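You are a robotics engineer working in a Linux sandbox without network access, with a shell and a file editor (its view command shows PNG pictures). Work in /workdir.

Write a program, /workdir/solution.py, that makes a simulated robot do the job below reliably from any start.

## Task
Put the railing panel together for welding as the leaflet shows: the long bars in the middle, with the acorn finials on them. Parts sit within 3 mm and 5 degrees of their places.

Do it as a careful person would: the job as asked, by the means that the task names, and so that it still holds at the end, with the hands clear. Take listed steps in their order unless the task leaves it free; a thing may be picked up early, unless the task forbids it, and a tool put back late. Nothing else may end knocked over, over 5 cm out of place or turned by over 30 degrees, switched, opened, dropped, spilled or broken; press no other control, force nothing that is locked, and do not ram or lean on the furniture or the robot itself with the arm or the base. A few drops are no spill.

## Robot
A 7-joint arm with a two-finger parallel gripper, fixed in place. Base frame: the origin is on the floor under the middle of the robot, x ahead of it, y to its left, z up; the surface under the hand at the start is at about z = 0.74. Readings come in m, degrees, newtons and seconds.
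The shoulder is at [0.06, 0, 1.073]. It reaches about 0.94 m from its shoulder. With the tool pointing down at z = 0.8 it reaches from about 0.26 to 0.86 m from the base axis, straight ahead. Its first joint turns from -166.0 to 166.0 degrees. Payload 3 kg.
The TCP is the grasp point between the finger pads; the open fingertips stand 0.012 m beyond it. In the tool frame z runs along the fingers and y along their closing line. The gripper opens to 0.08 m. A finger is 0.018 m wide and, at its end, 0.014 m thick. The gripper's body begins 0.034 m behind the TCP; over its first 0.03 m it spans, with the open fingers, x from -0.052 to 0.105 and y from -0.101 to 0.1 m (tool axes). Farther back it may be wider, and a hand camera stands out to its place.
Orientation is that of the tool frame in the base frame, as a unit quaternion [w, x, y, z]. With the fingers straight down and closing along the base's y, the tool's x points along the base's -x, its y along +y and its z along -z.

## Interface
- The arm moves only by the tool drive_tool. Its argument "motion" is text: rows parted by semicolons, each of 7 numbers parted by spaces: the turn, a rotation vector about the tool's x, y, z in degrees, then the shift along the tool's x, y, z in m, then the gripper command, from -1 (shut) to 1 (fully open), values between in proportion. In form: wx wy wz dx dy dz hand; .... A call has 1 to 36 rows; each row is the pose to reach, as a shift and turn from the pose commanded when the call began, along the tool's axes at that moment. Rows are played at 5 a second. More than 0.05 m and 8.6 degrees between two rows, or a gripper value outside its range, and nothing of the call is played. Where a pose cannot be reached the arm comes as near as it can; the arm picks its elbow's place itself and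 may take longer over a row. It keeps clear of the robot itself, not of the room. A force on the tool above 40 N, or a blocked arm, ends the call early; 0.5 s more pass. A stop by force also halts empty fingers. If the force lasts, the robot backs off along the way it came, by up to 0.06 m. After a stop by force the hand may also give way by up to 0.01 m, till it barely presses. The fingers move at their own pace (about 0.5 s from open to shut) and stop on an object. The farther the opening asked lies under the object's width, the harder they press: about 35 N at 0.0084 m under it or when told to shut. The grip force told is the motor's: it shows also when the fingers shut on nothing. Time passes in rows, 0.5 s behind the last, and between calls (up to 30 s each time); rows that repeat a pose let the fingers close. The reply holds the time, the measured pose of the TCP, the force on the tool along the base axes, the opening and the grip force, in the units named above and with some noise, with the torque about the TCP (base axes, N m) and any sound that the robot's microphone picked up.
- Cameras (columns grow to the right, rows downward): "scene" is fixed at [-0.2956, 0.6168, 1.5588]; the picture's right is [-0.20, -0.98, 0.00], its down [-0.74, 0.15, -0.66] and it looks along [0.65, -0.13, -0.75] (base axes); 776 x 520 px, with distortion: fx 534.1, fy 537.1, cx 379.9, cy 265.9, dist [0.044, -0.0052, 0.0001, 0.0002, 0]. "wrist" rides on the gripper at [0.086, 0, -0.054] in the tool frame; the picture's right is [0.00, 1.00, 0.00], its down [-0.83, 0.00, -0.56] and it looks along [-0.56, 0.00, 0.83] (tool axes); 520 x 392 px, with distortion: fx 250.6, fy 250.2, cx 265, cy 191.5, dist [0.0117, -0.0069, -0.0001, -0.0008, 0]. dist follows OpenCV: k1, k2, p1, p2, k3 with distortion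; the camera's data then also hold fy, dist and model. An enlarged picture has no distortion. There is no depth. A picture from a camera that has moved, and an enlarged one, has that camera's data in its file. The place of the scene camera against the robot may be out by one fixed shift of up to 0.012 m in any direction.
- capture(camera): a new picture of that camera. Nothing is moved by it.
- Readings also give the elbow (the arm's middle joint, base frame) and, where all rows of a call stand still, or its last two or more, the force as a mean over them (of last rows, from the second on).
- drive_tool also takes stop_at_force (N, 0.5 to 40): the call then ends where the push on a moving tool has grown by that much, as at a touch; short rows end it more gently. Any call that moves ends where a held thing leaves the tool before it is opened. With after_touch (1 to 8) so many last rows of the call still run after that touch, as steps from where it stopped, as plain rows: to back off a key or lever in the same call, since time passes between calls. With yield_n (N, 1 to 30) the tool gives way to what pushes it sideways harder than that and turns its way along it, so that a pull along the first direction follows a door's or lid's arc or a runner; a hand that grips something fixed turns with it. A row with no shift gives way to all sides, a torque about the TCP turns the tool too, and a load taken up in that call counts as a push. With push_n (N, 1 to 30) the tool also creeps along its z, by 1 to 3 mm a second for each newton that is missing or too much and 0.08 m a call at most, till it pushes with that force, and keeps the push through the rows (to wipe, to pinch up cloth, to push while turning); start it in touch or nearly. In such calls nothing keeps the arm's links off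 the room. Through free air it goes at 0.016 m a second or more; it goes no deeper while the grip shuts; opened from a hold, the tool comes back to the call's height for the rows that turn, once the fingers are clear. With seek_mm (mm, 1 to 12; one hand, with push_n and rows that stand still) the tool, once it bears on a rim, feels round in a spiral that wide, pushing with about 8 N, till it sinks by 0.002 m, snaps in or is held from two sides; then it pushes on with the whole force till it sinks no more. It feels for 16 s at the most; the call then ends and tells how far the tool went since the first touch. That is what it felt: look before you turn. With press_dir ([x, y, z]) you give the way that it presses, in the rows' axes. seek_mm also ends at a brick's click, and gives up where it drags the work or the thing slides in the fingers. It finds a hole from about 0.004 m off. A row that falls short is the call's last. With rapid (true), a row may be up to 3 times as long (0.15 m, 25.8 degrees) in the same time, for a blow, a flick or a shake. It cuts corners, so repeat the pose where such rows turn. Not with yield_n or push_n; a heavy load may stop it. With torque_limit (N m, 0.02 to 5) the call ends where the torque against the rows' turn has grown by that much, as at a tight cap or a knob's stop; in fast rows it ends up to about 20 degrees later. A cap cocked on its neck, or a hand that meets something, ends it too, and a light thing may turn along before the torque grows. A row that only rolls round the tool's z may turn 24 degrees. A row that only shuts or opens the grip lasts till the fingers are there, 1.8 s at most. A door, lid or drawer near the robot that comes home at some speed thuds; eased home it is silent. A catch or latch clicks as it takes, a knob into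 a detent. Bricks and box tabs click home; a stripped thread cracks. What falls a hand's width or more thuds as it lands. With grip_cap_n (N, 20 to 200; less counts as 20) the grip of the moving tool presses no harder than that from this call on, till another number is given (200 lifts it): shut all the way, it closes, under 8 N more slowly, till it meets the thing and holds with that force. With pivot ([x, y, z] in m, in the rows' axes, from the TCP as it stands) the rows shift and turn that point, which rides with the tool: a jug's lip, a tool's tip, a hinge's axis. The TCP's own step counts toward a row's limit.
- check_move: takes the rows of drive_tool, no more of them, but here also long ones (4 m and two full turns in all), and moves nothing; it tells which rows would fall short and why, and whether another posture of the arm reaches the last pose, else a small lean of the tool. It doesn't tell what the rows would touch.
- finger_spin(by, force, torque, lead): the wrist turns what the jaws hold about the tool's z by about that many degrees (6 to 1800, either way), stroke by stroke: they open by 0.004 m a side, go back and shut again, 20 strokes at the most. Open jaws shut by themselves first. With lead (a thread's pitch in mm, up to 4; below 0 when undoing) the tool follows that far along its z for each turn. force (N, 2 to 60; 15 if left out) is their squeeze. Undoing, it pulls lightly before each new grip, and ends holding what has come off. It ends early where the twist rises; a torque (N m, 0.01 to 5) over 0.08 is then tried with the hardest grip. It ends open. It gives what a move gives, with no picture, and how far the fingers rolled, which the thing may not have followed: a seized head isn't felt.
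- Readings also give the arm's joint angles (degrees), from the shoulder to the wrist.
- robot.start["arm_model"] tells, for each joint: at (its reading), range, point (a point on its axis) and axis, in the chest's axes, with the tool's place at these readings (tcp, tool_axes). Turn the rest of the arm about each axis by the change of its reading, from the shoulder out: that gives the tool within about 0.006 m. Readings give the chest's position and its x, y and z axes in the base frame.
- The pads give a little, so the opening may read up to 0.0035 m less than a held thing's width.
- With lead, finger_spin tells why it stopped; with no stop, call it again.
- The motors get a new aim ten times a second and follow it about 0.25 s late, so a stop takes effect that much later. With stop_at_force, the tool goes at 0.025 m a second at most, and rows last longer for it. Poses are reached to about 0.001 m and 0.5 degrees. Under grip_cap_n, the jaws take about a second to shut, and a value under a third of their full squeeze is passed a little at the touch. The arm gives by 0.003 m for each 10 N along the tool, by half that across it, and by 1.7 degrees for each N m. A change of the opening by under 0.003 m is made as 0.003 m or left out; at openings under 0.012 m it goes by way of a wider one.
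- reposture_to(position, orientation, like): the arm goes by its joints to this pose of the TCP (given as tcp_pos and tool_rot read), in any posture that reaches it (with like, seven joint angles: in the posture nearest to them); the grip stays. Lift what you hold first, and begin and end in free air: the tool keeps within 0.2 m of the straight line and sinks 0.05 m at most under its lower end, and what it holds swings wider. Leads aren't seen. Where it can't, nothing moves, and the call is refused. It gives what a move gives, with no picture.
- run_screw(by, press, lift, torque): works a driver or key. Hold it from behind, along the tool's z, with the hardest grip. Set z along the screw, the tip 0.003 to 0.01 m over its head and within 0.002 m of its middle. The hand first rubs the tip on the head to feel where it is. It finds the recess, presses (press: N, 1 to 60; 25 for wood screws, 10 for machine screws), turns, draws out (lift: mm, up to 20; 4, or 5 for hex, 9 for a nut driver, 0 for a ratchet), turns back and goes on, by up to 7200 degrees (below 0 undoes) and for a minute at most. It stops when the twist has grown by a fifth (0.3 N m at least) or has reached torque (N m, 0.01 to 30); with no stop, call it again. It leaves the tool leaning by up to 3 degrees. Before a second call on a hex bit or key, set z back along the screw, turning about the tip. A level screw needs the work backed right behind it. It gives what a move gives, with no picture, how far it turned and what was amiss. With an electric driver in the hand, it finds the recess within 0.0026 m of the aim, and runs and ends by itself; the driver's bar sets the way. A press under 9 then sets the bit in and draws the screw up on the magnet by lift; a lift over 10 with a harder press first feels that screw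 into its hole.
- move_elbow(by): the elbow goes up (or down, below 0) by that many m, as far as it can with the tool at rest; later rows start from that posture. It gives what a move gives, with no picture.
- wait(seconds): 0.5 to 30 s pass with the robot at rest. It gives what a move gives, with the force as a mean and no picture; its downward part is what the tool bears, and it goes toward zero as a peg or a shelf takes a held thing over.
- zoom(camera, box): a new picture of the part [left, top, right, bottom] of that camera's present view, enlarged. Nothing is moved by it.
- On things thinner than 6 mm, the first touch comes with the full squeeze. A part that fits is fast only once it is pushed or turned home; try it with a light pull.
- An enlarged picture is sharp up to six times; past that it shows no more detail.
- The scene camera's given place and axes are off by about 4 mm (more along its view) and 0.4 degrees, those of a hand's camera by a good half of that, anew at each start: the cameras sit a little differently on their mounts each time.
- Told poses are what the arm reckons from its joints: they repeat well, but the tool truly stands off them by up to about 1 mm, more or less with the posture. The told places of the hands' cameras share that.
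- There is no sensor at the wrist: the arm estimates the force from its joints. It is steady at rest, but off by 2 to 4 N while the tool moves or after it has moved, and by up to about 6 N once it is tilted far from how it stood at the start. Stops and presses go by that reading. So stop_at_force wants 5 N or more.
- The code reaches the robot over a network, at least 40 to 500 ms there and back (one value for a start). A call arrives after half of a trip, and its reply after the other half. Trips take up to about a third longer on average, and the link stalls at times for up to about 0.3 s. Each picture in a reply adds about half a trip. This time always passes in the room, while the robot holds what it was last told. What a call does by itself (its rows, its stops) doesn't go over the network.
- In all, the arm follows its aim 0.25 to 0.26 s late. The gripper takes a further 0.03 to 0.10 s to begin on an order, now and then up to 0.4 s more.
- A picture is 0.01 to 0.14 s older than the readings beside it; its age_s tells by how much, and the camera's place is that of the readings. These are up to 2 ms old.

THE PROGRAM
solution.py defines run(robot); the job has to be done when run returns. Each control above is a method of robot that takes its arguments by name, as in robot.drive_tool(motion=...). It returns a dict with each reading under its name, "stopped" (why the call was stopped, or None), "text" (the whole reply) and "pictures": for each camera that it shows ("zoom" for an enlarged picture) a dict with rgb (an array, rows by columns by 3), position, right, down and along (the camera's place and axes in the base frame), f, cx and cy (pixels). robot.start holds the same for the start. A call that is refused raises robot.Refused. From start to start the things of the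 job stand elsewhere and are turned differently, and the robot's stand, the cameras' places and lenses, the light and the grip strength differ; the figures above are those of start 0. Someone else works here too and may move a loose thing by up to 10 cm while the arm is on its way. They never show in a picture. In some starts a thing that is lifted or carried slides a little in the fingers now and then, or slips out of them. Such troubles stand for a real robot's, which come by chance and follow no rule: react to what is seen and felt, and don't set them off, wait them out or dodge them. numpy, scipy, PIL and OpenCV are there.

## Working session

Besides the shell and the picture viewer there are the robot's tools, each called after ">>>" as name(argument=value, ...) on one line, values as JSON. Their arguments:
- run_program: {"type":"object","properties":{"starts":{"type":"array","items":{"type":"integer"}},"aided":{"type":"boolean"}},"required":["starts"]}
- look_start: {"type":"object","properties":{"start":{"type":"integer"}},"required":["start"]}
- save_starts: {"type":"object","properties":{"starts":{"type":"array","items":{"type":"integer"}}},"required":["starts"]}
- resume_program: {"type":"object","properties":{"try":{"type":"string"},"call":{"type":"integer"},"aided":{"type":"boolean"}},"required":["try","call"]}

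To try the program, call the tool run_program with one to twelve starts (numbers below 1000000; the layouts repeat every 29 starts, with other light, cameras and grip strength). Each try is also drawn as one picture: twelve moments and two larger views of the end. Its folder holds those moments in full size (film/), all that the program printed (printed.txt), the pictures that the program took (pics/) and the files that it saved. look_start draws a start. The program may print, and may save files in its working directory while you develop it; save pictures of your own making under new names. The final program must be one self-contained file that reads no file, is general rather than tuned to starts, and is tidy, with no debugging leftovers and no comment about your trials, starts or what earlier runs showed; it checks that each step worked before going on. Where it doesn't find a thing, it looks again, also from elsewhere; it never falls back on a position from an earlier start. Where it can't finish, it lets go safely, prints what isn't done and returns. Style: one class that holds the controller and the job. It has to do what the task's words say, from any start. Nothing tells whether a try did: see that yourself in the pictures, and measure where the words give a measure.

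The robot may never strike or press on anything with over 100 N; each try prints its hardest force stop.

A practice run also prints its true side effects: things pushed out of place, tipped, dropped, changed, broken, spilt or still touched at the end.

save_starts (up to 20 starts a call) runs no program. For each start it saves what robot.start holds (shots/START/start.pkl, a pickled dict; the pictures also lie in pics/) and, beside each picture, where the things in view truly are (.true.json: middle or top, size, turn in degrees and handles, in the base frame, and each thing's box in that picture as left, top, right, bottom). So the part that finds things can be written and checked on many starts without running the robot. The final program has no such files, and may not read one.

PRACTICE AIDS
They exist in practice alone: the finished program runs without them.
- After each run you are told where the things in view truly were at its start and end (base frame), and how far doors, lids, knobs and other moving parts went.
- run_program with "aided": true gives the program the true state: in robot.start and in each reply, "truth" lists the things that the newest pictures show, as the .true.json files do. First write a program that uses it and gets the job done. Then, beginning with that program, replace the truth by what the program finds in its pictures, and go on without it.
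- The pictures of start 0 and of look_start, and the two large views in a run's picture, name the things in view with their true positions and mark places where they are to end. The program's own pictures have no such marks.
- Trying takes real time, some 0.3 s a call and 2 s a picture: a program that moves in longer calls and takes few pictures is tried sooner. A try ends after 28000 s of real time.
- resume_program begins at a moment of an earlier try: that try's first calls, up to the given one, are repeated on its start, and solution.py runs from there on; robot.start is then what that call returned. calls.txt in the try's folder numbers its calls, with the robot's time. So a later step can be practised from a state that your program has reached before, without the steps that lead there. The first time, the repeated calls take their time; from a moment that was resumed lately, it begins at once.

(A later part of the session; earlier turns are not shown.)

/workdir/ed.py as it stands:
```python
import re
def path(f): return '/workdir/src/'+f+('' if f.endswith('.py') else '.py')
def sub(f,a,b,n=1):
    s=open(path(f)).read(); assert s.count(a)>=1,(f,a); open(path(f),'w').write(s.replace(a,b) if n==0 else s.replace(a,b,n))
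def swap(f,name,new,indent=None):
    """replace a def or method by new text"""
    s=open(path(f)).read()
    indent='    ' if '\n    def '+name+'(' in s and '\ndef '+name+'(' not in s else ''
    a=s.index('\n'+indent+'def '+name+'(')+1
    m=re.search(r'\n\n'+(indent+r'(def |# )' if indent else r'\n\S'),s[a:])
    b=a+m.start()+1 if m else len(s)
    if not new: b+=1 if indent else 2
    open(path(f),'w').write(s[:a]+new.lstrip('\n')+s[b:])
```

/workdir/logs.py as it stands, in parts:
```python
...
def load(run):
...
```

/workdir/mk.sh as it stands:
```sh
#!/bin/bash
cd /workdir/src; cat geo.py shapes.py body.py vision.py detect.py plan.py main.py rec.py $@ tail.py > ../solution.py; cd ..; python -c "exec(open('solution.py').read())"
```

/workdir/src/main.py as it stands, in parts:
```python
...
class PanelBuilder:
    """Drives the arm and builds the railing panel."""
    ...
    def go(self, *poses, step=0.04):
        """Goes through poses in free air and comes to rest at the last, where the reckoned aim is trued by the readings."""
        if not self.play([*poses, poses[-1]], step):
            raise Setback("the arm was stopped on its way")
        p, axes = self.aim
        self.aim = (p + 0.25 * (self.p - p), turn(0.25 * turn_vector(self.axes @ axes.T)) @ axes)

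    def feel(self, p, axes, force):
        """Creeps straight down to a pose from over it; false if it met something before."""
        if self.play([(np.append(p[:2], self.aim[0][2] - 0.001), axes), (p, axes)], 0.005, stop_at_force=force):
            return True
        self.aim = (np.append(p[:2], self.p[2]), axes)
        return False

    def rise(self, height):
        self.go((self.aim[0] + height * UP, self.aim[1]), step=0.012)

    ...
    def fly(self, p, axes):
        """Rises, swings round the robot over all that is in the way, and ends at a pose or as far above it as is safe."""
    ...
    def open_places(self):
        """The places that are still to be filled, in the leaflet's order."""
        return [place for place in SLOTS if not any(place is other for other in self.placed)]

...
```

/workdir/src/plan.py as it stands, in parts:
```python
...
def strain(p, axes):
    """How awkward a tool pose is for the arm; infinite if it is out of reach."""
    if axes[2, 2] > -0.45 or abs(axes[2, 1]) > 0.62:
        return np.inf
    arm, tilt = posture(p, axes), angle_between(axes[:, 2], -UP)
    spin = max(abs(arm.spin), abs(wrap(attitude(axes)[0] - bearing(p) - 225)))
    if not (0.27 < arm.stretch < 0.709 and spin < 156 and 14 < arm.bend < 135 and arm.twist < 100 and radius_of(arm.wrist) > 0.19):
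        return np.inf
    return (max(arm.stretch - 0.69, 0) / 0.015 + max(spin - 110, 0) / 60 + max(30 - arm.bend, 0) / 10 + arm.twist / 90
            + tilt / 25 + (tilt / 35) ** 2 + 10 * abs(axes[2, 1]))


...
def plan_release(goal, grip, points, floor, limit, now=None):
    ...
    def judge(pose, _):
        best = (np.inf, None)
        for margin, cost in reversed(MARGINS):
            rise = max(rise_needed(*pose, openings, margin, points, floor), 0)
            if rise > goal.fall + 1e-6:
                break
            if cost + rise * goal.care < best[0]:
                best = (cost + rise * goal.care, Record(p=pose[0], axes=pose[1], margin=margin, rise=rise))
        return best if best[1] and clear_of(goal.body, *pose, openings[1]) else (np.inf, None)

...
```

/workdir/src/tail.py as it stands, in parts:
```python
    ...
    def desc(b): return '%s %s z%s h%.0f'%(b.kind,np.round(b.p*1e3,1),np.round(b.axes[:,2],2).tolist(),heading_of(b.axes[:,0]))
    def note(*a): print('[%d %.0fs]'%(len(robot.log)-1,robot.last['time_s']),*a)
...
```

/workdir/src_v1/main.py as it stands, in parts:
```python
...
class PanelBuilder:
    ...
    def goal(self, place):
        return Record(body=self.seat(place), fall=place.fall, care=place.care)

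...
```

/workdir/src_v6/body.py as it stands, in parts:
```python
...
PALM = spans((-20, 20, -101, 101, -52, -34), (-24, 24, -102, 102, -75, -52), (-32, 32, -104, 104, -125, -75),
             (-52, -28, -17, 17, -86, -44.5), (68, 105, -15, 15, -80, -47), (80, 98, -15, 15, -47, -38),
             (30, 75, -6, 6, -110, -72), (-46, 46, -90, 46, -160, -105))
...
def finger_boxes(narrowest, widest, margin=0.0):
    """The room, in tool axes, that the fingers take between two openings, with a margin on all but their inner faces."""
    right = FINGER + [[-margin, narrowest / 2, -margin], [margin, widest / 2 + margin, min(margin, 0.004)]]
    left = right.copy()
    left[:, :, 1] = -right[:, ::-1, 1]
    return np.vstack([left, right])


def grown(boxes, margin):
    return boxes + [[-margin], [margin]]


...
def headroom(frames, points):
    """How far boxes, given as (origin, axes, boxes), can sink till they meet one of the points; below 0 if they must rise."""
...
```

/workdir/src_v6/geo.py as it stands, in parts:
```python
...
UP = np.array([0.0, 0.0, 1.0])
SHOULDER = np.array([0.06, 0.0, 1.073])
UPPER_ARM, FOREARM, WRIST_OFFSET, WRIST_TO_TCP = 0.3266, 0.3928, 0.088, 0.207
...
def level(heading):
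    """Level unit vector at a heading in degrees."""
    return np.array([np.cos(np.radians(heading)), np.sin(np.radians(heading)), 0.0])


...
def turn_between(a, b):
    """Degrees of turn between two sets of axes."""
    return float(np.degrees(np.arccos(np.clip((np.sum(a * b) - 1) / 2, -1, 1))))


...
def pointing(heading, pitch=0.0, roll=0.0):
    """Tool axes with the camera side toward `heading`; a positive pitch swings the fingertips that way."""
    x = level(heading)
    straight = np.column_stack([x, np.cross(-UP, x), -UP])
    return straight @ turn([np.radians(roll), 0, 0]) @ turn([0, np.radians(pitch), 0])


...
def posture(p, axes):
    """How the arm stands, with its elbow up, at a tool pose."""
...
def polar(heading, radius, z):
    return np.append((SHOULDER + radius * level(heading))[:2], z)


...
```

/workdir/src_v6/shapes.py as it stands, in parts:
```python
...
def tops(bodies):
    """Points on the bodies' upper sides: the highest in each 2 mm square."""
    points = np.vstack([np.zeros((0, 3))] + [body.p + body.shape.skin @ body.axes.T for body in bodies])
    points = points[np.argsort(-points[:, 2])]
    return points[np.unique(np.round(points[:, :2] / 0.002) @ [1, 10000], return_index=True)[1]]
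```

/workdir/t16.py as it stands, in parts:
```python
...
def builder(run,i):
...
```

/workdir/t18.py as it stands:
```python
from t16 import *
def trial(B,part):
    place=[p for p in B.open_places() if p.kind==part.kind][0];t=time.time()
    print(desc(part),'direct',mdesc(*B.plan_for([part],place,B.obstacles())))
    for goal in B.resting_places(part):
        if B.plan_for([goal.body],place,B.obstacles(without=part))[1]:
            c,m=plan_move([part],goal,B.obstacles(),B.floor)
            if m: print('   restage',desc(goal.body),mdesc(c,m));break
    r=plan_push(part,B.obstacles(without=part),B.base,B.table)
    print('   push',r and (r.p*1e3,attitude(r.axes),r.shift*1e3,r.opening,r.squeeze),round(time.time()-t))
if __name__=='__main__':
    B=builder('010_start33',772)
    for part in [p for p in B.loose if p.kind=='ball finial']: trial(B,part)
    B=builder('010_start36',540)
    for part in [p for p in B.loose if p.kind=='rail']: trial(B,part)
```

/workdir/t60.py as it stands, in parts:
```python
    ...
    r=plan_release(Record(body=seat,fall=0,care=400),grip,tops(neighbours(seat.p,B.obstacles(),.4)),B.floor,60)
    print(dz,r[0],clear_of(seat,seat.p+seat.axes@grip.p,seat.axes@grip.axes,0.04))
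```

```bash
cd /workdir && python -c "
import pickle
s=pickle.load(open('shots/0/start.pkl','rb'))
import pprint;pprint.pprint(s['arm_model'])
"; cat src/rec.py src/tail.py; cat t20.py; ls shots
```

```text
{'at': [43.42, -17.3, 0.04, 140.32, 0.02, 56.96, 43.45],
 'axis': [[0.0, 0.0, 1.0],
          [-0.6874, 0.7263, 0.0],
          [-0.216, -0.2044, 0.9548],
          [-0.6879, 0.7258, -0.0002],
          [0.6087, 0.5767, -0.5449],
          [-0.6878, 0.7259, 0.0],
          [0.0002, 0.0002, -1.0]],
 'point': [[0.06, 0.0, 0.0],
           [0.06, 0.0, 0.0],
           [-0.0082, -0.0646, 0.3017],
           [0.0489, -0.0104, 0.3262],
           [0.3153, 0.242, 0.1862],
           [0.3153, 0.242, 0.1862],
           [0.3792, 0.3026, 0.0792]],
 'range': [[-164.0, 164.0],
           [-99.0, 99.0],
           [-164.0, 164.0],
           [6.0, 174.0],
           [-164.0, 164.0],
           [-33.0, 179.0],
           [-209.0, 119.0]],
 'slides': [False, False, False, False, False, False, False],
 'tcp': [0.3792, 0.3026, -0.0208],
 'tool_axes': [[-1.0, -0.0001, -0.0002],
               [-0.0001, 1.0, 0.0002],
               [0.0002, 0.0002, -1.0]]}


# ---- development only ----
import pickle, time, traceback
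class Recorder:
    def __init__(s, robot):
        s._r = robot; s.start = robot.start; s.Refused = robot.Refused; s.log = []; s.last = robot.start; s.tag = ''; s.truth = {}
        s._keep('start', {}, robot.start)
    def _keep(s, name, k, r):
        pics = {c: {a: b for a, b in p.items() if a != 'rgb'} for c, p in r.get('pictures', {}).items()}
        for c, p in r.get('pictures', {}).items():
            pics[c]['file'] = 'p%03d_%s.png' % (len(s.log), c)
        if 'tcp_pos' in r: s.last = r
        s.log.append(dict(name=name, args=k, tag=s.tag, pics=pics, reply={a: b for a, b in r.items() if a != 'pictures'},
                          tcp=s.last['tcp_pos'], rot=s.last['tool_rot'], width=s.last['width']))
    def __getattr__(s, name):
        f = getattr(s._r, name)
        def call(**k):
            r = f(**k); s._keep(name, k, r); return r
        return call
    def save(s):
        pickle.dump(s.log, open('log.pkl', 'wb'))
def run(robot):
    robot=Recorder(robot)
    import io,contextlib
    buf=io.StringIO();G=globals();t0=time.time()
    np.set_printoptions(precision=1,suppress=True,linewidth=200)
    def desc(b): return '%s %s z%s h%.0f'%(b.kind,np.round(b.p*1e3,1),np.round(b.axes[:,2],2).tolist(),heading_of(b.axes[:,0]))
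    def note(*a): print('[%d %.0fs]'%(len(robot.log)-1,robot.last['time_s']),*a)
    G['note']=note
    def hook(owner,name,before=None,after=None):
        if owner and not hasattr(owner,name): return
        f=getattr(owner,name) if owner else G[name]
        def g(*a,**k):
            old=robot.tag
            if owner and name in TAGS: robot.tag=name
            c=before(*a,**k) if before else None
            try: r=f(*a,**k)
            finally: robot.tag=old
            if after: after(r,c,*a,**k)
            return r
        if owner: setattr(owner,name,g)
        else: G[name]=g
    TAGS=('sweep','calibrate','study','find_bars','pick','line_up','insert','set_down','misfit','clear_hand','push_clear','search_ledges','find_lying','unwind')
    P=PanelBuilder;S=Record(share=None,shares=[],merits=[])
    def keep(r,c,*a,**k): S.share=round(r[1],2);S.shares.append(S.share)
    hook(None,'fit',after=keep)
    hook(None,'identify',after=lambda r,c,*a:S.merits.append(round(r[1],2)))
    hook(P,'search_ledges',before=lambda s,k:S.merits.clear(),after=lambda r,c,s,k:note('ledges',k,[desc(b) for b in s.loose if b.kind==k],len(S.merits),sorted(S.merits)[-4:]))
    for n in ('sweep','find_bars','clear_hand','insert','unwind'): hook(P,n)
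    hook(P,'calibrate',after=lambda r,c,s:note('mount',s.mount*1e3,desc(s.base)))
    def surveyed(r,c,s):
        note('survey', 'cpu %.0f'%time.process_time(),'missing',{k:s.missing(k) for k in HOLDS if s.missing(k)},[b.kind if b.kind!='unknown' else (b.p[:2]*1e3).round().tolist() for b in s.fixtures],desc(s.base))
        print('     ','; '.join('%s%s %.0f %.0f'%(b.kind[:5],'' if (abs(b.axes[2,2])>.9)!=(b.kind=='ring') else '(toppled)',*b.p[:2]*1e3) for b in s.loose))
    hook(P,'survey',after=surveyed)
    hook(P,'study',before=lambda s,p,**k:(S.merits.clear(),list(s.loose+s.fixtures))[1],after=lambda r,c,s,p,**k:note('study',p*1e3,k or '',[desc(b) for b in s.loose+s.fixtures if not any(b is o for o in c)],S.merits))
    hook(P,'install',before=lambda s,p:note('=====',p.kind,round(p.centre[0],3)))
    hook(P,'pick',before=lambda s,m:(S.shares.clear(),note('pick',desc(m.part),'att',attitude(m.pick[1]),'grip',m.grip.p*1e3,'rel',attitude(m.release.axes),m.release.margin,round(m.release.rise,3))),after=lambda r,c,s,m:note('  gripped',s.width,S.shares))
    hook(P,'measure_load',before=lambda s,v:(S.shares.clear(),s.load)[1],after=lambda r,c,s,v:note('  load',(s.load.p-c.p)*1e3,np.degrees(turn_vector(s.load.axes@c.axes.T)),r,max(S.shares)))
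    hook(P,'locate',before=lambda s,*a:(S.shares.clear(),s.base)[1],after=lambda r,c,s,p,v:note('  base',(s.base.p-c.p)*1e3,'%.2f'%wrap(heading_of(s.base.axes[:,0])-heading_of(c.axes[:,0])),'tips',(r.p-s.seat(p).p)*1e3,S.shares))
    hook(P,'line_up',after=lambda r,c,s,p:note('  release',attitude(r.axes),r.margin,round(r.rise,4)))
    hook(P,'feel',after=lambda r,c,s,p,*a:note('  feel',r,(s.p-p)*1e3,robot.last['ft_force']))
    def fitted(r,c,s,p,*a):
        seat=s.seat(p);note('  misfit',p.kind,round(r[0],2),S.shares[-2:],(r[1].p-seat.p)@s.base.axes*1e3,np.degrees(turn_vector(r[1].axes@seat.axes.T))@s.base.axes)
    hook(P,'misfit',after=fitted)
    hook(P,'set_down',before=lambda s,g:note('set down',desc(g.body)))
    def played(r,c,s,*a,**k):
        if not r and 'stop_at_force' not in k: note('  STOP',robot.last['stopped'],robot.last['joint angles'],robot.last['ft_force'])
    hook(P,'play',after=played)
    hook(P,'push_clear',before=lambda s,p:note('push',desc(p)))
    hook(None,'plan_push',after=lambda r,c,*a:note('  plan',r and (r.p*1e3,attitude(r.axes),r.shift*1e3,r.yaw,r.opening,r.squeeze,r.dip)))
    hook(P,'find_lying',before=lambda s,*a:S.shares.clear(),after=lambda r,c,s,k,v:note('lying',k,r and desc(s.loose[-1]),S.shares))
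    hook(P,'withdraw',before=lambda s:note('withdraw',s.joints))
    def looked(r,c,s,*a,**k): robot.log[-1]['world']=dict(mount=s.mount,things=[(b.kind,b.p,b.axes) for b in s.obstacles()],load=s.load and (s.load.kind,s.load.p,s.load.axes),floor=s.floor,white=s.table and s.table.white)
    hook(P,'look',after=looked)
    with contextlib.redirect_stdout(buf):
        try: (G.get('job') or (lambda r:PanelBuilder(r).build()))(robot)
        except Exception: traceback.print_exc(file=buf)
        note('thuds',[(i,l['tag']) for i,l in enumerate(robot.log) if 'thud' in l['reply'].get('text','')])
        note('end real %.0f cpu %.0f'%(time.time()-t0,time.process_time()))
    open('out.txt','w').write(buf.getvalue()); robot.save()
    print('\n'.join(l for l in buf.getvalue().split('\n') if l.startswith(('Setback','Not done','The ')) or 'Error' in l)[-600:])
exec(open('vt.py').read())
import sys,json
def world(st):
    T=json.load(open(f'shots/{st}/pics/000_scene.true.json'))['things'];T=[from_truth(t) for t in T if t['name'] in NAMES]
    base=[t for t in T if t.kind=='base'][0];bars=[t for t in T if 'bar' in t.kind]
    return base,[t for t in T if t is not base and 'bar' not in t.kind]
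if __name__=='__main__':
  for st in map(int,sys.argv[1:]):
    base,loose=world(st);fix=[base];print('start',st,'rel %.0f'%((heading_of(base.axes[:,0])-bearing(base.p))%180))
    for s in SLOTS:
        seat=thing(s.kind,base.p+base.axes@s.centre,base.axes@s.axes)
        goal=Record(body=seat,fall=max(s.fall-.004,0),care=s.care)
        c=[b for b in loose if b.kind==s.kind]
        if c and s.kind in('ring',):
            t=time.time()
            cost,m=plan_move(c,goal,fix+loose,.74);b=m.part if m else c[0]
            print('  %-7s rho %.2f cost %.1f t %.1f'%(s.kind,radius_of(b.p),cost,time.time()-t),*((attitude(m.pick[1]).round(),'tw %.0f'%posture(*m.pick[:2]).twist,(attitude(m.release.axes)-[heading_of(base.axes[:,0]),0,0]).round(),'tw %.0f'%posture(m.release.p,m.release.axes).twist,'m',m.release.margin,'rise %.3f'%m.release.rise,m.grip.p*1e3) if m else ()))
            loose=[o for o in loose if o is not b]
        elif c: loose=[o for o in loose if o is not c[0]]
        fix.append(seat)
0
1
10
11
12
13
14
2
3
4
5
6
7
8
9
```

```bash
cd /workdir && ls runs/021_start16 | head; cat sm.sh; python - <<'E'
import json,numpy as np,glob
for st in range(15):
    T=json.load(open(f'shots/{st}/pics/000_scene.true.json'))['things']
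    if st==0: print(T[0])
    rs=sorted([(round(float(np.hypot(t.get('middle',t.get('top'))[0]-.06,t.get('middle',t.get('top'))[1])),3),t['name']) for t in T])[::-1]
    print(st,rs[:5],[r for r in rs if 'base' in r[1]])
E
grep -v "^\[" runs/021_start16/out.txt | head -5; sed -n 1,16p runs/021_start16/out.txt | cut -c1-200
```

```text
calls.txt
film
film.png
log.pkl
out.txt
pics
printed.txt
solution.py
#!/bin/bash
# sm.sh run : short summary
for d in runs/$1_start*; do echo "$d $(grep -h 'thuds' $d/out.txt | cut -d' ' -f3-) rings: $(grep 'misfit ring' $d/out.txt | sed -E 's/ +/ /g; s/\[ /[/g' | awk '{printf "%s(%s) ",$5,$9}') max other: $(grep 'misfit' $d/out.txt | grep -v ring | sed -E 's/.*misfit [a-z ]+ ([0-9.inf]+) \[.*/\1/' | sort -g | tail -2 | xargs)"; done
{'name': 'railing base', 'centre': [0.476, 0.409, 0.758], 'size': [0.28, 0.12, 0.036], 'yaw': 144.0, 'tilt': 0, 'foot_top_z': [0.74, 0.776], 'box': [341, 181, 444, 290]}
      short 162 665; long  198 700; short 233 736; long  268 771; rail 568 235; rail 730 264; sleev 561 477; ball  494 596; acorn 341 670; sleev 165 842; sleev 258 570; ball  305 603; sleev 415 759; acorn 595 533; ring 906 283; ring 871 194; ring 731 -2
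Setback: the short bar slipped out of the fingers.
      rail 568 235; rail 730 264; sleev 561 477; ball  494 596; acorn 341 670; sleev 165 842; sleev 258 570; ball  305 603; sleev 415 759; acorn 595 533; ring 906 283; ring 871 194; ring 731 -2; short 162 664
Setback: the sleeve is not where it was.
      rail 568 235; rail 730 264; ball  494 596; acorn 341 670; sleev 165 842; ball  305 603; sleev 415 759; acorn 595 533; ring 906 283; ring 871 194; ring 731 -2; sleev 489 474
[24 50s] mount [-0.2  1.8 -0.3 -4.1  2.3  2.6] base [408.1 398.5 739.7] z[0.0, 0.0, 1.0] h125
[32 76s] lying rail rail [567.9 234.8 747.2] z[0.0, 0.0, 1.0] h33 [0.89, 0.87, 0.87, 0.38, 0.39]
[36 85s] lying rail rail [730.  264.4 747.2] z[0.0, 0.0, 1.0] h55 [0.8, 0.79, 0.79, 0.33, 0.33]
[40 94s] study [561.  477.  754.7]  ['sleeve [560.6 477.  752.2] z[0.0, 0.0, 1.0] h0'] [0.75]
[44 100s] study [495.  597.  754.7]  ['ball finial [493.5 596.  763.2] z[0.0, 0.0, 1.0] h0'] [0.78]
[48 106s] study [342.  672.  754.7]  ['acorn finial [341.  670.2 764.2] z[0.0, 0.0, 1.0] h0'] [0.81]
[52 112s] study [165.  843.  754.7]  ['sleeve [165.1 842.3 752.2] z[0.0, 0.0, 1.0] h0'] [0.82]
[56 120s] study [258.  570.  754.7]  ['sleeve [258.  570.4 752.2] z[0.0, 0.0, 1.0] h0'] [0.77]
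[60 126s] study [306.  603.  754.7]  ['ball finial [305.4 603.1 763.2] z[0.0, 0.0, 1.0] h0'] [0.76]
[64 133s] study [414.  759.  754.7]  ['sleeve [414.7 758.5 752.2] z[0.0, 0.0, 1.0] h0'] [0.85]
[68 142s] study [597.  534.  754.7]  ['acorn finial [595.3 532.8 764.2] z[0.0, 0.0, 1.0] h0'] [0.84]
[72 150s] study [897.  282.  754.7]  ['ring [905.8 283.3 763.7] z[0.9, 0.44, 0.0] h26'] [0.82]
[76 157s] study [930.  291.  754.7]  [] []
[80 164s] study [876.  192.  754.7]  ['ring [871.1 194.1 763.7] z[0.18, 0.98, 0.0] h80'] [0.84]
[84 172s] study [735.   -3.  754.7]  ['ring [731.3  -2.4 763.7] z[-0.67, 0.74, 0.0] h132'] [0.85]
[84 172s] survey cpu 25 missing {} ['leaflet', 'tray', 'rack'] base [408.4 398.5 739.7] z[0.0, 0.0, 1.0] h125Traceback (most recent call last):
  File "<stdin>", line 5, in <module>
TypeError: 'NoneType' object is not subscriptable
```

>>> save_starts(starts=[15,16,17,18,19,25,26,27,28])

```text
shots/15: start.pkl, pics/000_scene.true.json, pics/000_wrist.true.json
shots/16: start.pkl, pics/000_scene.true.json, pics/000_wrist.true.json
shots/17: start.pkl, pics/000_scene.true.json, pics/000_wrist.true.json
shots/18: start.pkl, pics/000_scene.true.json, pics/000_wrist.true.json
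shots/19: start.pkl, pics/000_scene.true.json, pics/000_wrist.true.json
shots/25: start.pkl, pics/000_scene.true.json, pics/000_wrist.true.json
shots/26: start.pkl, pics/000_scene.true.json, pics/000_wrist.true.json
shots/27: start.pkl, pics/000_scene.true.json, pics/000_wrist.true.json
shots/28: start.pkl, pics/000_scene.true.json, pics/000_wrist.true.json
```

```bash
cd /workdir && python - <<'E'
import json,numpy as np,glob
for st in [*range(20),25,26,27,28]:
    T=json.load(open(f'shots/{st}/pics/000_scene.true.json'))['things']
    rs=sorted([(round(float(np.hypot(t['centre'][0]-.06,t['centre'][1])),3),t['name'].split()[-1][:6]+t['name'][:3]) for t in T if 'centre' in t and 'leaf' not in t['name']])[::-1]
    b=[t for t in T if 'base' in t['name']][0]
    br=np.degrees(np.arctan2(b['centre'][1],b['centre'][0]-.06))
    print(st,len(T),rs[:4],'base r',[r[0] for r in rs if 'base' in r[1]],'bear %.0f rel %.0f'%(br,(b['yaw']-br)%180),'min',rs[-1])
T=json.load(open(f'shots/16/pics/000_scene.true.json'))['things']
for t in T: print(t['name'],t.get('centre'),t.get('yaw'))
E
```

```text
0 16 [(0.821, 'finialaco'), (0.82, 'finialaco'), (0.807, 'sleevespa'), (0.791, 'raildri')] base r [0.583] bear 45 rel 99 min (0.556, 'sleevespa')
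1 16 [(0.854, 'finialbal'), (0.806, 'raildri'), (0.774, 'finialbal'), (0.748, 'finialaco')] base r [0.523] bear 41 rel 139 min (0.458, 'sleevespa')
2 16 [(0.804, 'finialaco'), (0.764, 'ringtub'), (0.727, 'sleevespa'), (0.692, 'finialbal')] base r [0.583] bear 25 rel 38 min (0.398, 'sleevespa')
3 16 [(0.803, 'finialbal'), (0.754, 'barlon'), (0.733, 'finialbal'), (0.717, 'raildri')] base r [0.553] bear 37 rel 98 min (0.454, 'ringtub')
4 16 [(0.748, 'finialaco'), (0.718, 'finialbal'), (0.708, 'barlon'), (0.692, 'finialbal')] base r [0.481] bear 37 rel 90 min (0.417, 'sleevespa')
5 16 [(0.765, 'sleevespa'), (0.742, 'barlon'), (0.735, 'finialbal'), (0.712, 'finialaco')] base r [0.478] bear 63 rel 72 min (0.368, 'ringtub')
6 16 [(0.849, 'ringtub'), (0.812, 'finialbal'), (0.764, 'sleevespa'), (0.731, 'barlon')] base r [0.542] bear 33 rel 109 min (0.387, 'raildri')
7 16 [(0.72, 'finialbal'), (0.686, 'finialaco'), (0.642, 'barlon'), (0.64, 'finialbal')] base r [0.459] bear 21 rel 23 min (0.337, 'sleevespa')
8 16 [(0.825, 'finialbal'), (0.772, 'ringtub'), (0.762, 'sleevespa'), (0.754, 'finialaco')] base r [0.652] bear 30 rel 24 min (0.471, 'sleevespa')
9 16 [(0.879, 'ringtub'), (0.707, 'finialbal'), (0.642, 'finialaco'), (0.629, 'barlon')] base r [0.455] bear -16 rel 36 min (0.339, 'sleevespa')
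10 16 [(0.822, 'raildri'), (0.783, 'barlon'), (0.742, 'barsho'), (0.734, 'finialaco')] base r [0.512] bear 40 rel 7 min (0.422, 'ringtub')
11 16 [(0.691, 'sleevespa'), (0.673, 'finialbal'), (0.662, 'finialaco'), (0.651, 'barlon')] base r [0.478] bear -7 rel 97 min (0.303, 'sleevespa')
12 16 [(0.798, 'sleevespa'), (0.755, 'finialaco'), (0.748, 'raildri'), (0.708, 'finialaco')] base r [0.515] bear 48 rel 78 min (0.36, 'sleevespa')
13 16 [(0.744, 'ringtub'), (0.69, 'finialaco'), (0.663, 'finialbal'), (0.627, 'barlon')] base r [0.416] bear -57 rel 106 min (0.288, 'sleevespa')
14 16 [(0.667, 'raildri'), (0.639, 'ringtub'), (0.634, 'barlon'), (0.593, 'barsho')] base r [0.407] bear -20 rel 54 min (0.378, 'sleevespa')
15 16 [(0.779, 'raildri'), (0.719, 'finialaco'), (0.711, 'finialbal'), (0.708, 'finialaco')] base r [0.511] bear 34 rel 37 min (0.337, 'sleevespa')
16 16 [(0.849, 'sleevespa'), (0.838, 'sleevespa'), (0.834, 'ringtub'), (0.799, 'barlon')] base r [0.529] bear 49 rel 76 min (0.529, 'baserai')
17 16 [(0.818, 'finialaco'), (0.813, 'finialbal'), (0.795, 'finialaco'), (0.765, 'ringtub')] base r [0.625] bear 44 rel 110 min (0.404, 'sleevespa')
18 16 [(0.798, 'raildri'), (0.735, 'ringtub'), (0.663, 'finialbal'), (0.663, 'barlon')] base r [0.496] bear 33 rel 100 min (0.341, 'sleevespa')
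19 16 [(0.825, 'sleevespa'), (0.822, 'finialaco'), (0.803, 'sleevespa'), (0.76, 'raildri')] base r [0.496] bear 35 rel 119 min (0.449, 'sleevespa')
25 16 [(0.849, 'finialbal'), (0.829, 'finialbal'), (0.774, 'barlon'), (0.763, 'raildri')] base r [0.554] bear 41 rel 174 min (0.544, 'sleevespa')
26 16 [(0.82, 'raildri'), (0.741, 'finialaco'), (0.736, 'sleevespa'), (0.731, 'barlon')] base r [0.61] bear 44 rel 7 min (0.416, 'sleevespa')
27 16 [(0.716, 'finialbal'), (0.656, 'sleevespa'), (0.646, 'finialaco'), (0.584, 'barlon')] base r [0.45] bear -20 rel 115 min (0.288, 'sleevespa')
28 16 [(0.827, 'ringtub'), (0.768, 'sleevespa'), (0.699, 'finialbal'), (0.671, 'raildri')] base r [0.449] bear 41 rel 79 min (0.318, 'sleevespa')
railing base [0.408, 0.398, 0.758] 125.0
short round bar [0.163, 0.665, 0.82] -45.0
spacer sleeve [0.415, 0.759, 0.752] -33.0
ball finial [0.306, 0.603, 0.763] 71.0
long round bar [0.269, 0.771, 0.834] -45.0
spacer sleeve [0.166, 0.842, 0.752] 49.0
acorn finial [0.596, 0.532, 0.764] -140.0
long round bar [0.198, 0.7, 0.834] -45.0
spacer sleeve [0.561, 0.477, 0.752] 87.0
acorn finial [0.342, 0.67, 0.764] -115.0
short round bar [0.233, 0.735, 0.82] -45.0
spacer sleeve [0.259, 0.57, 0.752] 101.0
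ball finial [0.494, 0.596, 0.763] -108.0
drilled rail [0.568, 0.235, 0.747] 33.0
drilled rail [0.73, 0.264, 0.747] 55.0
tube ring [0.871, 0.193, 0.764] 170.0
```

View /workdir/shots/16/pics/000_scene.png

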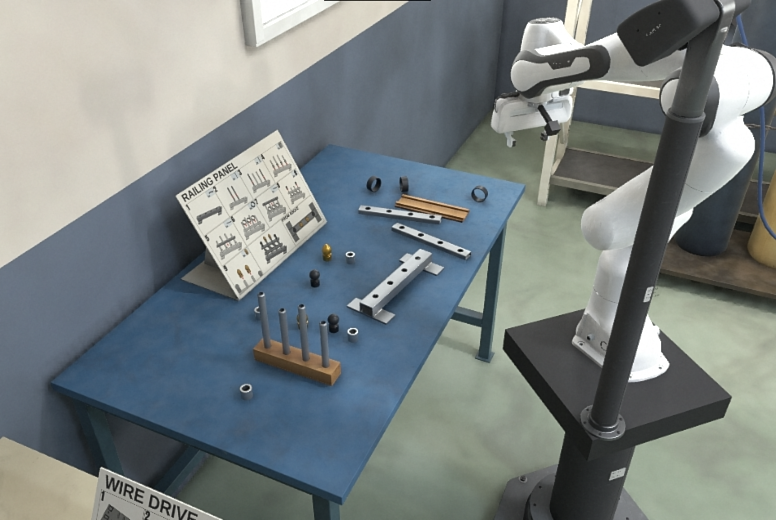

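```bash
cd /workdir && cp -r src src_v7 && cat > src/exp6.py <<'E'

def least_stretch(p,axes):
    z=axes[:,2];d=p-WRIST_TO_TCP*z-SHOULDER;a=d@z
    return np.hypot(a,np.linalg.norm(d-a*z)-WRIST_OFFSET)
def job(robot):
    B=PanelBuilder(robot);b=8
    B.opening=0.05
    B.fly(polar(b,0.6,1.0),pointing(b+270,20))
    for side,sign in ((0,1),(180,-1)):
      B.fly(polar(b,0.6,1.0),pointing(b+side+360*(side==0),0))
      for pitch,off,st in [(45,0,.705),(45,0,.712),(45,0,.716),(45,0,.7185),(35,0,.716),(52,0,.716),(45,15,.712),(45,15,.716),(45,30,.712),(45,-15,.716),(45,-30,.712),(35,-45,.712)]:
        axes=pointing(b+side+off,sign*pitch);r=.95
        while least_stretch(polar(b,r,.84),axes)>st: r-=.0005
        p=polar(b,r,.84)
        try:
            B.fly(p+.075*UP-.05*level(b),axes);B.go((p+.075*UP,axes));B.go((p+.03*UP,axes),step=.02)
            f=B.feel(p,axes,9);l=robot.last
            note(side,pitch,off,st,'r %.3f'%r,f,'err',(B.p-p)*1e3,'%.1f'%turn_between(B.axes,axes),l['ft_force'],l['joint angles'],'elb',(B.elbow-posture(p,axes).elbow)*1e3)
            B.rise(.035)
        except Setback as e: note(side,pitch,off,st,e,robot.last['text'][:200])
        B.fly(polar(b,0.7,.95),pointing(b+side,sign*20))
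E
./mk.sh exp6.py
```

```text
(no output)
```

>>> run_program(starts=[16], aided=true)

```text
start 16: the program ran to its end; ended at 327 s after 152 calls; force stops 0; side effects: none; picture: runs/023_start16/film.png
truly, at the start (base frame, m): railing base middle [0.408, 0.398, 0.758], turned 125.0 degrees; short round bar middle [0.163, 0.665, 0.82], turned -45.0 degrees; spacer sleeve middle [0.415, 0.759, 0.752], turned -33.0 degrees; ball finial middle [0.306, 0.603, 0.763], turned 71.0 degrees; long round bar middle [0.269, 0.771, 0.834], turned -45.0 degrees; spacer sleeve middle [0.166, 0.842, 0.752], turned 49.0 degrees; acorn finial middle [0.596, 0.532, 0.764], turned -140.0 degrees; long round bar middle [0.198, 0.7, 0.834], turned -45.0 degrees; spacer sleeve middle [0.561, 0.477, 0.752], turned 87.0 degrees; acorn finial middle [0.342, 0.67, 0.764], turned -115.0 degrees; short round bar middle [0.233, 0.735, 0.82], turned -45.0 degrees; spacer sleeve middle [0.259, 0.57, 0.752], turned 101.0 degrees; ball finial middle [0.494, 0.596, 0.763], turned -108.0 degrees; drilled rail middle [0.568, 0.235, 0.747], turned 33.0 degrees; drilled rail middle [0.73, 0.264, 0.747], turned 55.0 degrees; tube ring middle [0.871, 0.193, 0.764], turned 170.0 degrees
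truly, at the end (base frame, m): railing base middle [0.408, 0.398, 0.758], turned 125.0 degrees; short round bar middle [0.163, 0.665, 0.82], turned -45.0 degrees; spacer sleeve middle [0.415, 0.759, 0.752], turned -33.0 degrees; ball finial middle [0.306, 0.603, 0.763], turned 71.0 degrees; long round bar middle [0.269, 0.771, 0.834], turned -45.0 degrees; spacer sleeve middle [0.166, 0.842, 0.752], turned 49.0 degrees; acorn finial middle [0.596, 0.532, 0.764], turned -140.0 degrees; long round bar middle [0.198, 0.7, 0.834], turned -45.0 degrees; spacer sleeve middle [0.561, 0.477, 0.752], turned 87.0 degrees; acorn finial middle [0.342, 0.67, 0.764], turned -115.0 degrees; short round bar middle [0.233, 0.735, 0.82], turned -45.0 degrees; spacer sleeve middle [0.259, 0.57, 0.752], turned 101.0 degrees; ball finial middle [0.494, 0.596, 0.763], turned -108.0 degrees; drilled rail middle [0.568, 0.235, 0.747], turned 33.0 degrees; drilled rail middle [0.73, 0.264, 0.747], turned 55.0 degrees; tube ring middle [0.871, 0.193, 0.764], turned 170.0 degrees
```

```bash
cd /workdir && cut -c1-260 runs/023_start16/out.txt
```

```text
[6 18s]   feel True [ 0.1 -0.1  0.2] [-3.0, 0.8, 3.1]
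[6 18s] 0 45 0 0.705 r 0.898 True err [ 0.1 -0.1  0.2] 0.3 [-3.0, 0.8, 3.1] [7.9, 75.0, 0.1, 49.7, -1.3, 10.4, -178.5] elb [-0.4 -0.7 -1. ]
[12 30s]   feel True [ 0.2 -0.2  0.3] [-2.9, 0.1, 1.3]
[12 30s] 0 45 0 0.712 r 0.905 True err [ 0.2 -0.2  0.3] 0.2 [-2.9, 0.1, 1.3] [7.0, 78.2, 1.7, 43.6, -4.3, 13.2, -177.4] elb [ 0.1 -3.4  0. ]
[18 42s]   feel True [-0.2 -0.2  0.2] [-4.1, 0.2, -0.2]
[18 42s] 0 45 0 0.716 r 0.909 True err [-0.2 -0.2  0.2] 0.3 [-4.1, 0.2, -0.2] [7.0, 80.8, 2.0, 38.8, -4.3, 15.3, -177.7] elb [ 0.2 -2.3  0.3]
[24 54s]   feel True [0.5 0.6 0.5] [-2.6, 0.5, 1.7]
[24 54s] 0 45 0 0.7185 r 0.912 True err [0.5 0.6 0.5] 0.1 [-2.6, 0.5, 1.7] [7.1, 84.7, 2.5, 31.5, -3.7, 18.8, -178.8] elb [-0.7 -1.9 -3.2]
[30 67s]   feel True [ 0.4 -0.1  0.8] [-2.3, -0.1, 1.4]
[30 67s] 0 35 0 0.716 r 0.898 True err [ 0.4 -0.1  0.8] 0.1 [-2.3, -0.1, 1.4] [7.2, 78.4, 1.9, 37.9, -2.4, 28.8, -179.3] elb [-0.  -2.3 -0.5]
[36 80s]   feel True [0.5 0.  0.3] [-3.3, 2.0, -0.5]
[36 80s] 0 52 0 0.716 r 0.912 True err [0.5 0.  0.3] 0.1 [-3.3, 2.0, -0.5] [7.5, 83.7, 0.9, 37.2, -2.4, 7.2, -178.6] elb [-0.4 -1.1 -1.8]
[42 92s]   feel True [0.3 0.2 0.3] [-4.0, 1.9, 1.6]
[42 92s] 0 45 15 0.712 r 0.903 True err [0.3 0.2 0.3] 0.2 [-4.0, 1.9, 1.6] [-5.6, 81.4, 29.4, 42.8, -18.8, 17.4, -198.4] elb [  3.4 -40.   -7.4]
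[48 104s]   feel True [-0.1  0.3  0.6] [-3.9, 0.1, 0.5]
[48 104s] 0 45 15 0.716 r 0.907 True err [-0.1  0.3  0.6] 0.2 [-3.9, 0.1, 0.5] [-5.0, 84.0, 31.5, 38.1, -21.1, 19.5, -198.3] elb [  2.4 -31.9  -4.5]
[55 118s]   feel True [-1.8  0.4  0.2] [-3.3, 1.4, 0.6]
[55 118s] 0 45 30 0.712 r 0.895 True err [-1.8  0.4  0.2] 0.1 [-3.3, 1.4, 0.6] [-19.2, 98.6, 80.8, 40.1, -68.2, 35.4, -208.7] elb [ -4.2 -63.3 -49.5]
[62 132s]   feel True [-0.1 -0.1  0.1] [-3.5, 0.9, 1.0]
[62 132s] 0 45 -15 0.716 r 0.907 True err [-0.1 -0.1  0.1] 0.1 [-3.5, 0.9, 1.0] [7.7, 81.0, 0.2, 36.4, -30.1, 21.1, -141.2] elb [-0.3  0.6  0.5]
[68 145s]   feel True [0.  0.2 0.4] [0.0, -0.4, 2.6]
[68 145s] 0 45 -30 0.712 r 0.895 True err [0.  0.2 0.4] 0.1 [0.0, -0.4, 2.6] [12.8, 76.9, -8.1, 41.3, -36.5, 28.7, -117.1] elb [-1.1  8.3  2.6]
[74 159s]   feel True [-0.3 -0.   0.4] [-1.5, -1.4, 2.7]
[74 159s] 0 35 -45 0.712 r 0.868 True err [-0.3 -0.   0.4] 0.3 [-1.5, -1.4, 2.7] [11.2, 73.5, 0.5, 42.1, -37.2, 45.7, -109.5] elb [ 0.  -1.   2.2]
[82 181s]   feel True [ 0.2 -0.4 -0.3] [-3.8, 0.2, 2.2]
[82 181s] 180 45 0 0.705 r 0.898 True err [ 0.2 -0.4 -0.3] 0.1 [-3.8, 0.2, 2.2] [6.2, 75.1, 2.8, 49.6, -5.9, 10.5, 3.1] elb [ 0.5 -6.6 -1. ]
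[88 193s]   feel True [ 0.2 -0.1  0.2] [-2.8, 0.7, 0.9]
[88 193s] 180 45 0 0.712 r 0.905 True err [ 0.2 -0.1  0.2] 0.2 [-2.8, 0.7, 0.9] [6.7, 78.3, 2.3, 43.4, -5.2, 13.4, 3.0] elb [ 0.9 -4.5 -1. ]
[94 205s]   feel True [ 0.2 -0.1  0.2] [-2.5, 0.6, 1.3]
[94 205s] 180 45 0 0.716 r 0.909 True err [ 0.2 -0.1  0.2] 0.4 [-2.5, 0.6, 1.3] [6.6, 81.0, 3.2, 38.4, -4.6, 15.5, 1.3] elb [-0.  -3.1 -0.6]
[100 218s]   feel True [0.1 0.3 0.4] [-3.1, -0.5, 0.9]
[100 218s] 180 45 0 0.7185 r 0.912 True err [0.1 0.3 0.4] 0.3 [-3.1, -0.5, 0.9] [6.9, 84.1, 3.0, 32.7, -4.2, 18.3, 1.0] elb [ 0.5 -2.   1.1]
[106 230s]   feel True [-0.3  0.5  0.2] [-1.1, 0.0, 1.8]
[106 230s] 180 35 0 0.716 r 0.898 True err [-0.3  0.5  0.2] 0.3 [-1.1, 0.0, 1.8] [6.8, 78.4, 2.9, 37.9, -3.9, 28.9, 1.2] elb [ 0.2 -2.2 -0.3]
[112 243s]   feel True [0.3 0.4 0.4] [-3.7, 1.1, -0.6]
[112 243s] 180 52 0 0.716 r 0.912 True err [0.3 0.4 0.4] 0.4 [-3.7, 1.1, -0.6] [7.1, 83.5, 1.6, 37.8, -4.2, 6.4, 2.6] elb [ 0.6 -3.  -1. ]
[118 255s]   feel True [ 0.1  0.3 -0.5] [-1.9, 1.4, -0.1]
[118 255s] 180 45 15 0.712 r 0.903 True err [ 0.1  0.3 -0.5] 0.2 [-1.9, 1.4, -0.1] [-1.5, 79.4, 20.7, 43.2, -2.5, 16.8, -26.2] elb [  2.5 -28.2  -1.5]
[124 267s]   feel True [-0.3  0.4  0.5] [-2.1, 1.5, 2.3]
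[124 267s] 180 45 15 0.716 r 0.907 True err [-0.3  0.4  0.5] 0.2 [-2.1, 1.5, 2.3] [-1.1, 81.6, 21.5, 39.1, -4.2, 18.4, -25.6] elb [  2.4 -22.9   2.6]
[131 281s]   feel True [0.6 0.1 0.4] [-1.6, 1.9, 1.0]
[131 281s] 180 45 30 0.712 r 0.895 True err [0.6 0.1 0.4] 0.1 [-1.6, 1.9, 1.0] [-3.3, 78.4, 23.0, 42.3, 15.3, 26.3, -55.4] elb [  1.8 -24.3  -0.6]
[137 293s]   feel True [0.2 0.2 0.7] [-2.2, 0.4, 2.5]
[137 293s] 180 45 -15 0.716 r 0.907 True err [0.2 0.2 0.7] 0.4 [-2.2, 0.4, 2.5] [18.5, 82.5, -25.0, 38.5, 9.1, 18.6, 24.0] elb [-5.1 25.6 -0.4]
[144 308s]   feel True [-0.1 -0.5 -0.4] [-2.0, -1.0, 1.7]
[144 308s] 180 45 -30 0.712 r 0.895 True err [-0.1 -0.5 -0.4] 0.2 [-2.0, -1.0, 1.7] [16.3, 77.1, -16.2, 42.8, -25.5, 26.4, 59.2] elb [-3.2 16.2  3.4]
[150 322s]   feel True [-0.3 -0.4  0.5] [-0.8, -1.6, 2.0]
[150 322s] 180 35 -45 0.712 r 0.868 True err [-0.3 -0.4  0.5] 0.2 [-0.8, -1.6, 2.0] [15.0, 73.7, -8.4, 42.4, -26.9, 44.4, 67.4] elb [-1.9  8.2  1.1]
[152 327s] thuds []
[152 327s] end real 258 cpu 1
```

```bash
cd /workdir && python - <<'E'
from ed import *
sub('plan','0.27 < arm.stretch < 0.709 and spin < 156 and 14 < arm.bend < 135','0.27 < arm.stretch < 0.718 and spin < 156 and 5 < arm.bend < 135')
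sub('plan','max(arm.stretch - 0.69, 0) / 0.015 +','max(arm.stretch - 0.69, 0) / 0.015 + max(arm.stretch - 0.709, 0) / 0.003 +')
swap('plan','clear_of','''
def clear_of(part, p, axes, opening, margin=0.002):
    """Whether the hand can go straight up from a part without touching it."""
    return headroom([(p, axes, np.vstack([finger_boxes(opening, opening), grown(PALM, margin)]))], tops([part])) >= 0
''')
sub('plan','clear_of(goal.body, *pose, openings[1]) else','clear_of(goal.body, *pose, openings[1], 0.002 if now is None else -0.005) else')
E
cat > t61.py <<'E'
from t18 import *
for run,call,kind in (('021_start17',192,'sleeve'),('021_start16',396,'ring'),('021_start19',525,'acorn finial')):
    B=builder(run,call);print(run,desc(B.base),B.open_places()[0].kind,B.open_places()[0].centre)
    for part in [p for p in B.loose if p.kind==kind][:2]: trial(B,part)
E
sed -n 1,12p dv.py | cut -c1-200; python t61.py
```

```text
from vt import *
def wview(l):
    w=l['world'];return mkview(l,w['mount'])
def wthings(l):
    w=l['world'];T=[thing(*t) for t in w['things']]
    if w['load']:
        k,p,a=w['load'];R=rot_of({'tool_rot':l['rot']});T.append(thing(k,np.array(l['tcp'])+R@p,R@a))
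    return T
def shot(l,k=1,over=True):
    v=wview(l);T=wthings(l)
    im=draw(v,[t for t in T if np.linalg.norm(t.p-v.eye)<0.6] if over else [],T,k=k) if over else cv2.resize(v.rgb[:,:,::-1],None,fx=k,fy=k,interpolation=cv2.INTER_CUBIC)
    cv2.putText(im,'%d %s'%(l['i'],l['tag']),(4,14),0,0.5,(0,255,255),1);return im
021_start17 base [507.7 434.7 740. ] z[0.0, 0.0, 1.0] h154 sleeve [-0.03  0.    0.05]
sleeve [208.2 549.4 752.6] z[0.0, 0.0, 1.0] h0 direct (np.float64(25.5), ('pick', array([195.,  45.,  -0.]), 'grip', array([-2.1,  0. ,  6.1]), 'rel', array([244.,  45.,  -0.]), 0.0015, 48))
   restage sleeve [194.  543.7 752.6] z[0.0, 0.0, 1.0] h166 (np.float64(1.4), ('pick', array([ 0.,  0., -0.]), 'grip', array([0., 0., 4.]), 'rel', array([196.,   0.,  -0.]), 0.012, 0))
   push None 2
sleeve [ 86.5 557.  752.6] z[0.0, 0.0, 1.0] h0 direct (np.float64(25.9), ('pick', array([15., 45., -0.]), 'grip', array([-2.1,  0. ,  6.1]), 'rel', array([244.,  45.,  -0.]), 0.0015, 48))
   restage sleeve [ 77.1 529.7 752.6] z[0.0, 0.0, 1.0] h178 (np.float64(1.8), ('pick', array([30.,  0., -0.]), 'grip', array([0., 0., 4.]), 'rel', array([208.,   0.,  -0.]), 0.012, 0))
   push (array([ 71.64, 592.77, 756.98]), array([244.47,  15.  ,  -0.  ]), array([ 18.37, -44.35,   0.  ]), np.float64(0.0), np.float64(0.0)) 2
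021_start16 base [408.2 397.9 739.6] z[0.0, 0.0, 1.0] h125 ring [0.07 0.   0.1 ]
ring [905.8 283.3 763.7] z[0.9, 0.44, 0.0] h26 direct (inf, None)
   restage ring [738.9 -37.8 763.7] z[0.06, 1.0, 0.0] h87 (np.float64(23.9), ('pick', array([21., 45.,  0.]), 'grip', array([5.7, 0. , 5.7]), 'rel', array([267.,  45.,   0.]), 0.012, 0))
   push None 4
021_start19 base [465.7 284.8 739.8] z[0.0, 0.0, 1.0] h154 acorn finial [0.03 0.   0.2 ]
acorn finial [536.3 751.4 764.3] z[0.0, 0.0, 1.0] h0 direct (inf, None)
   push None 20
```

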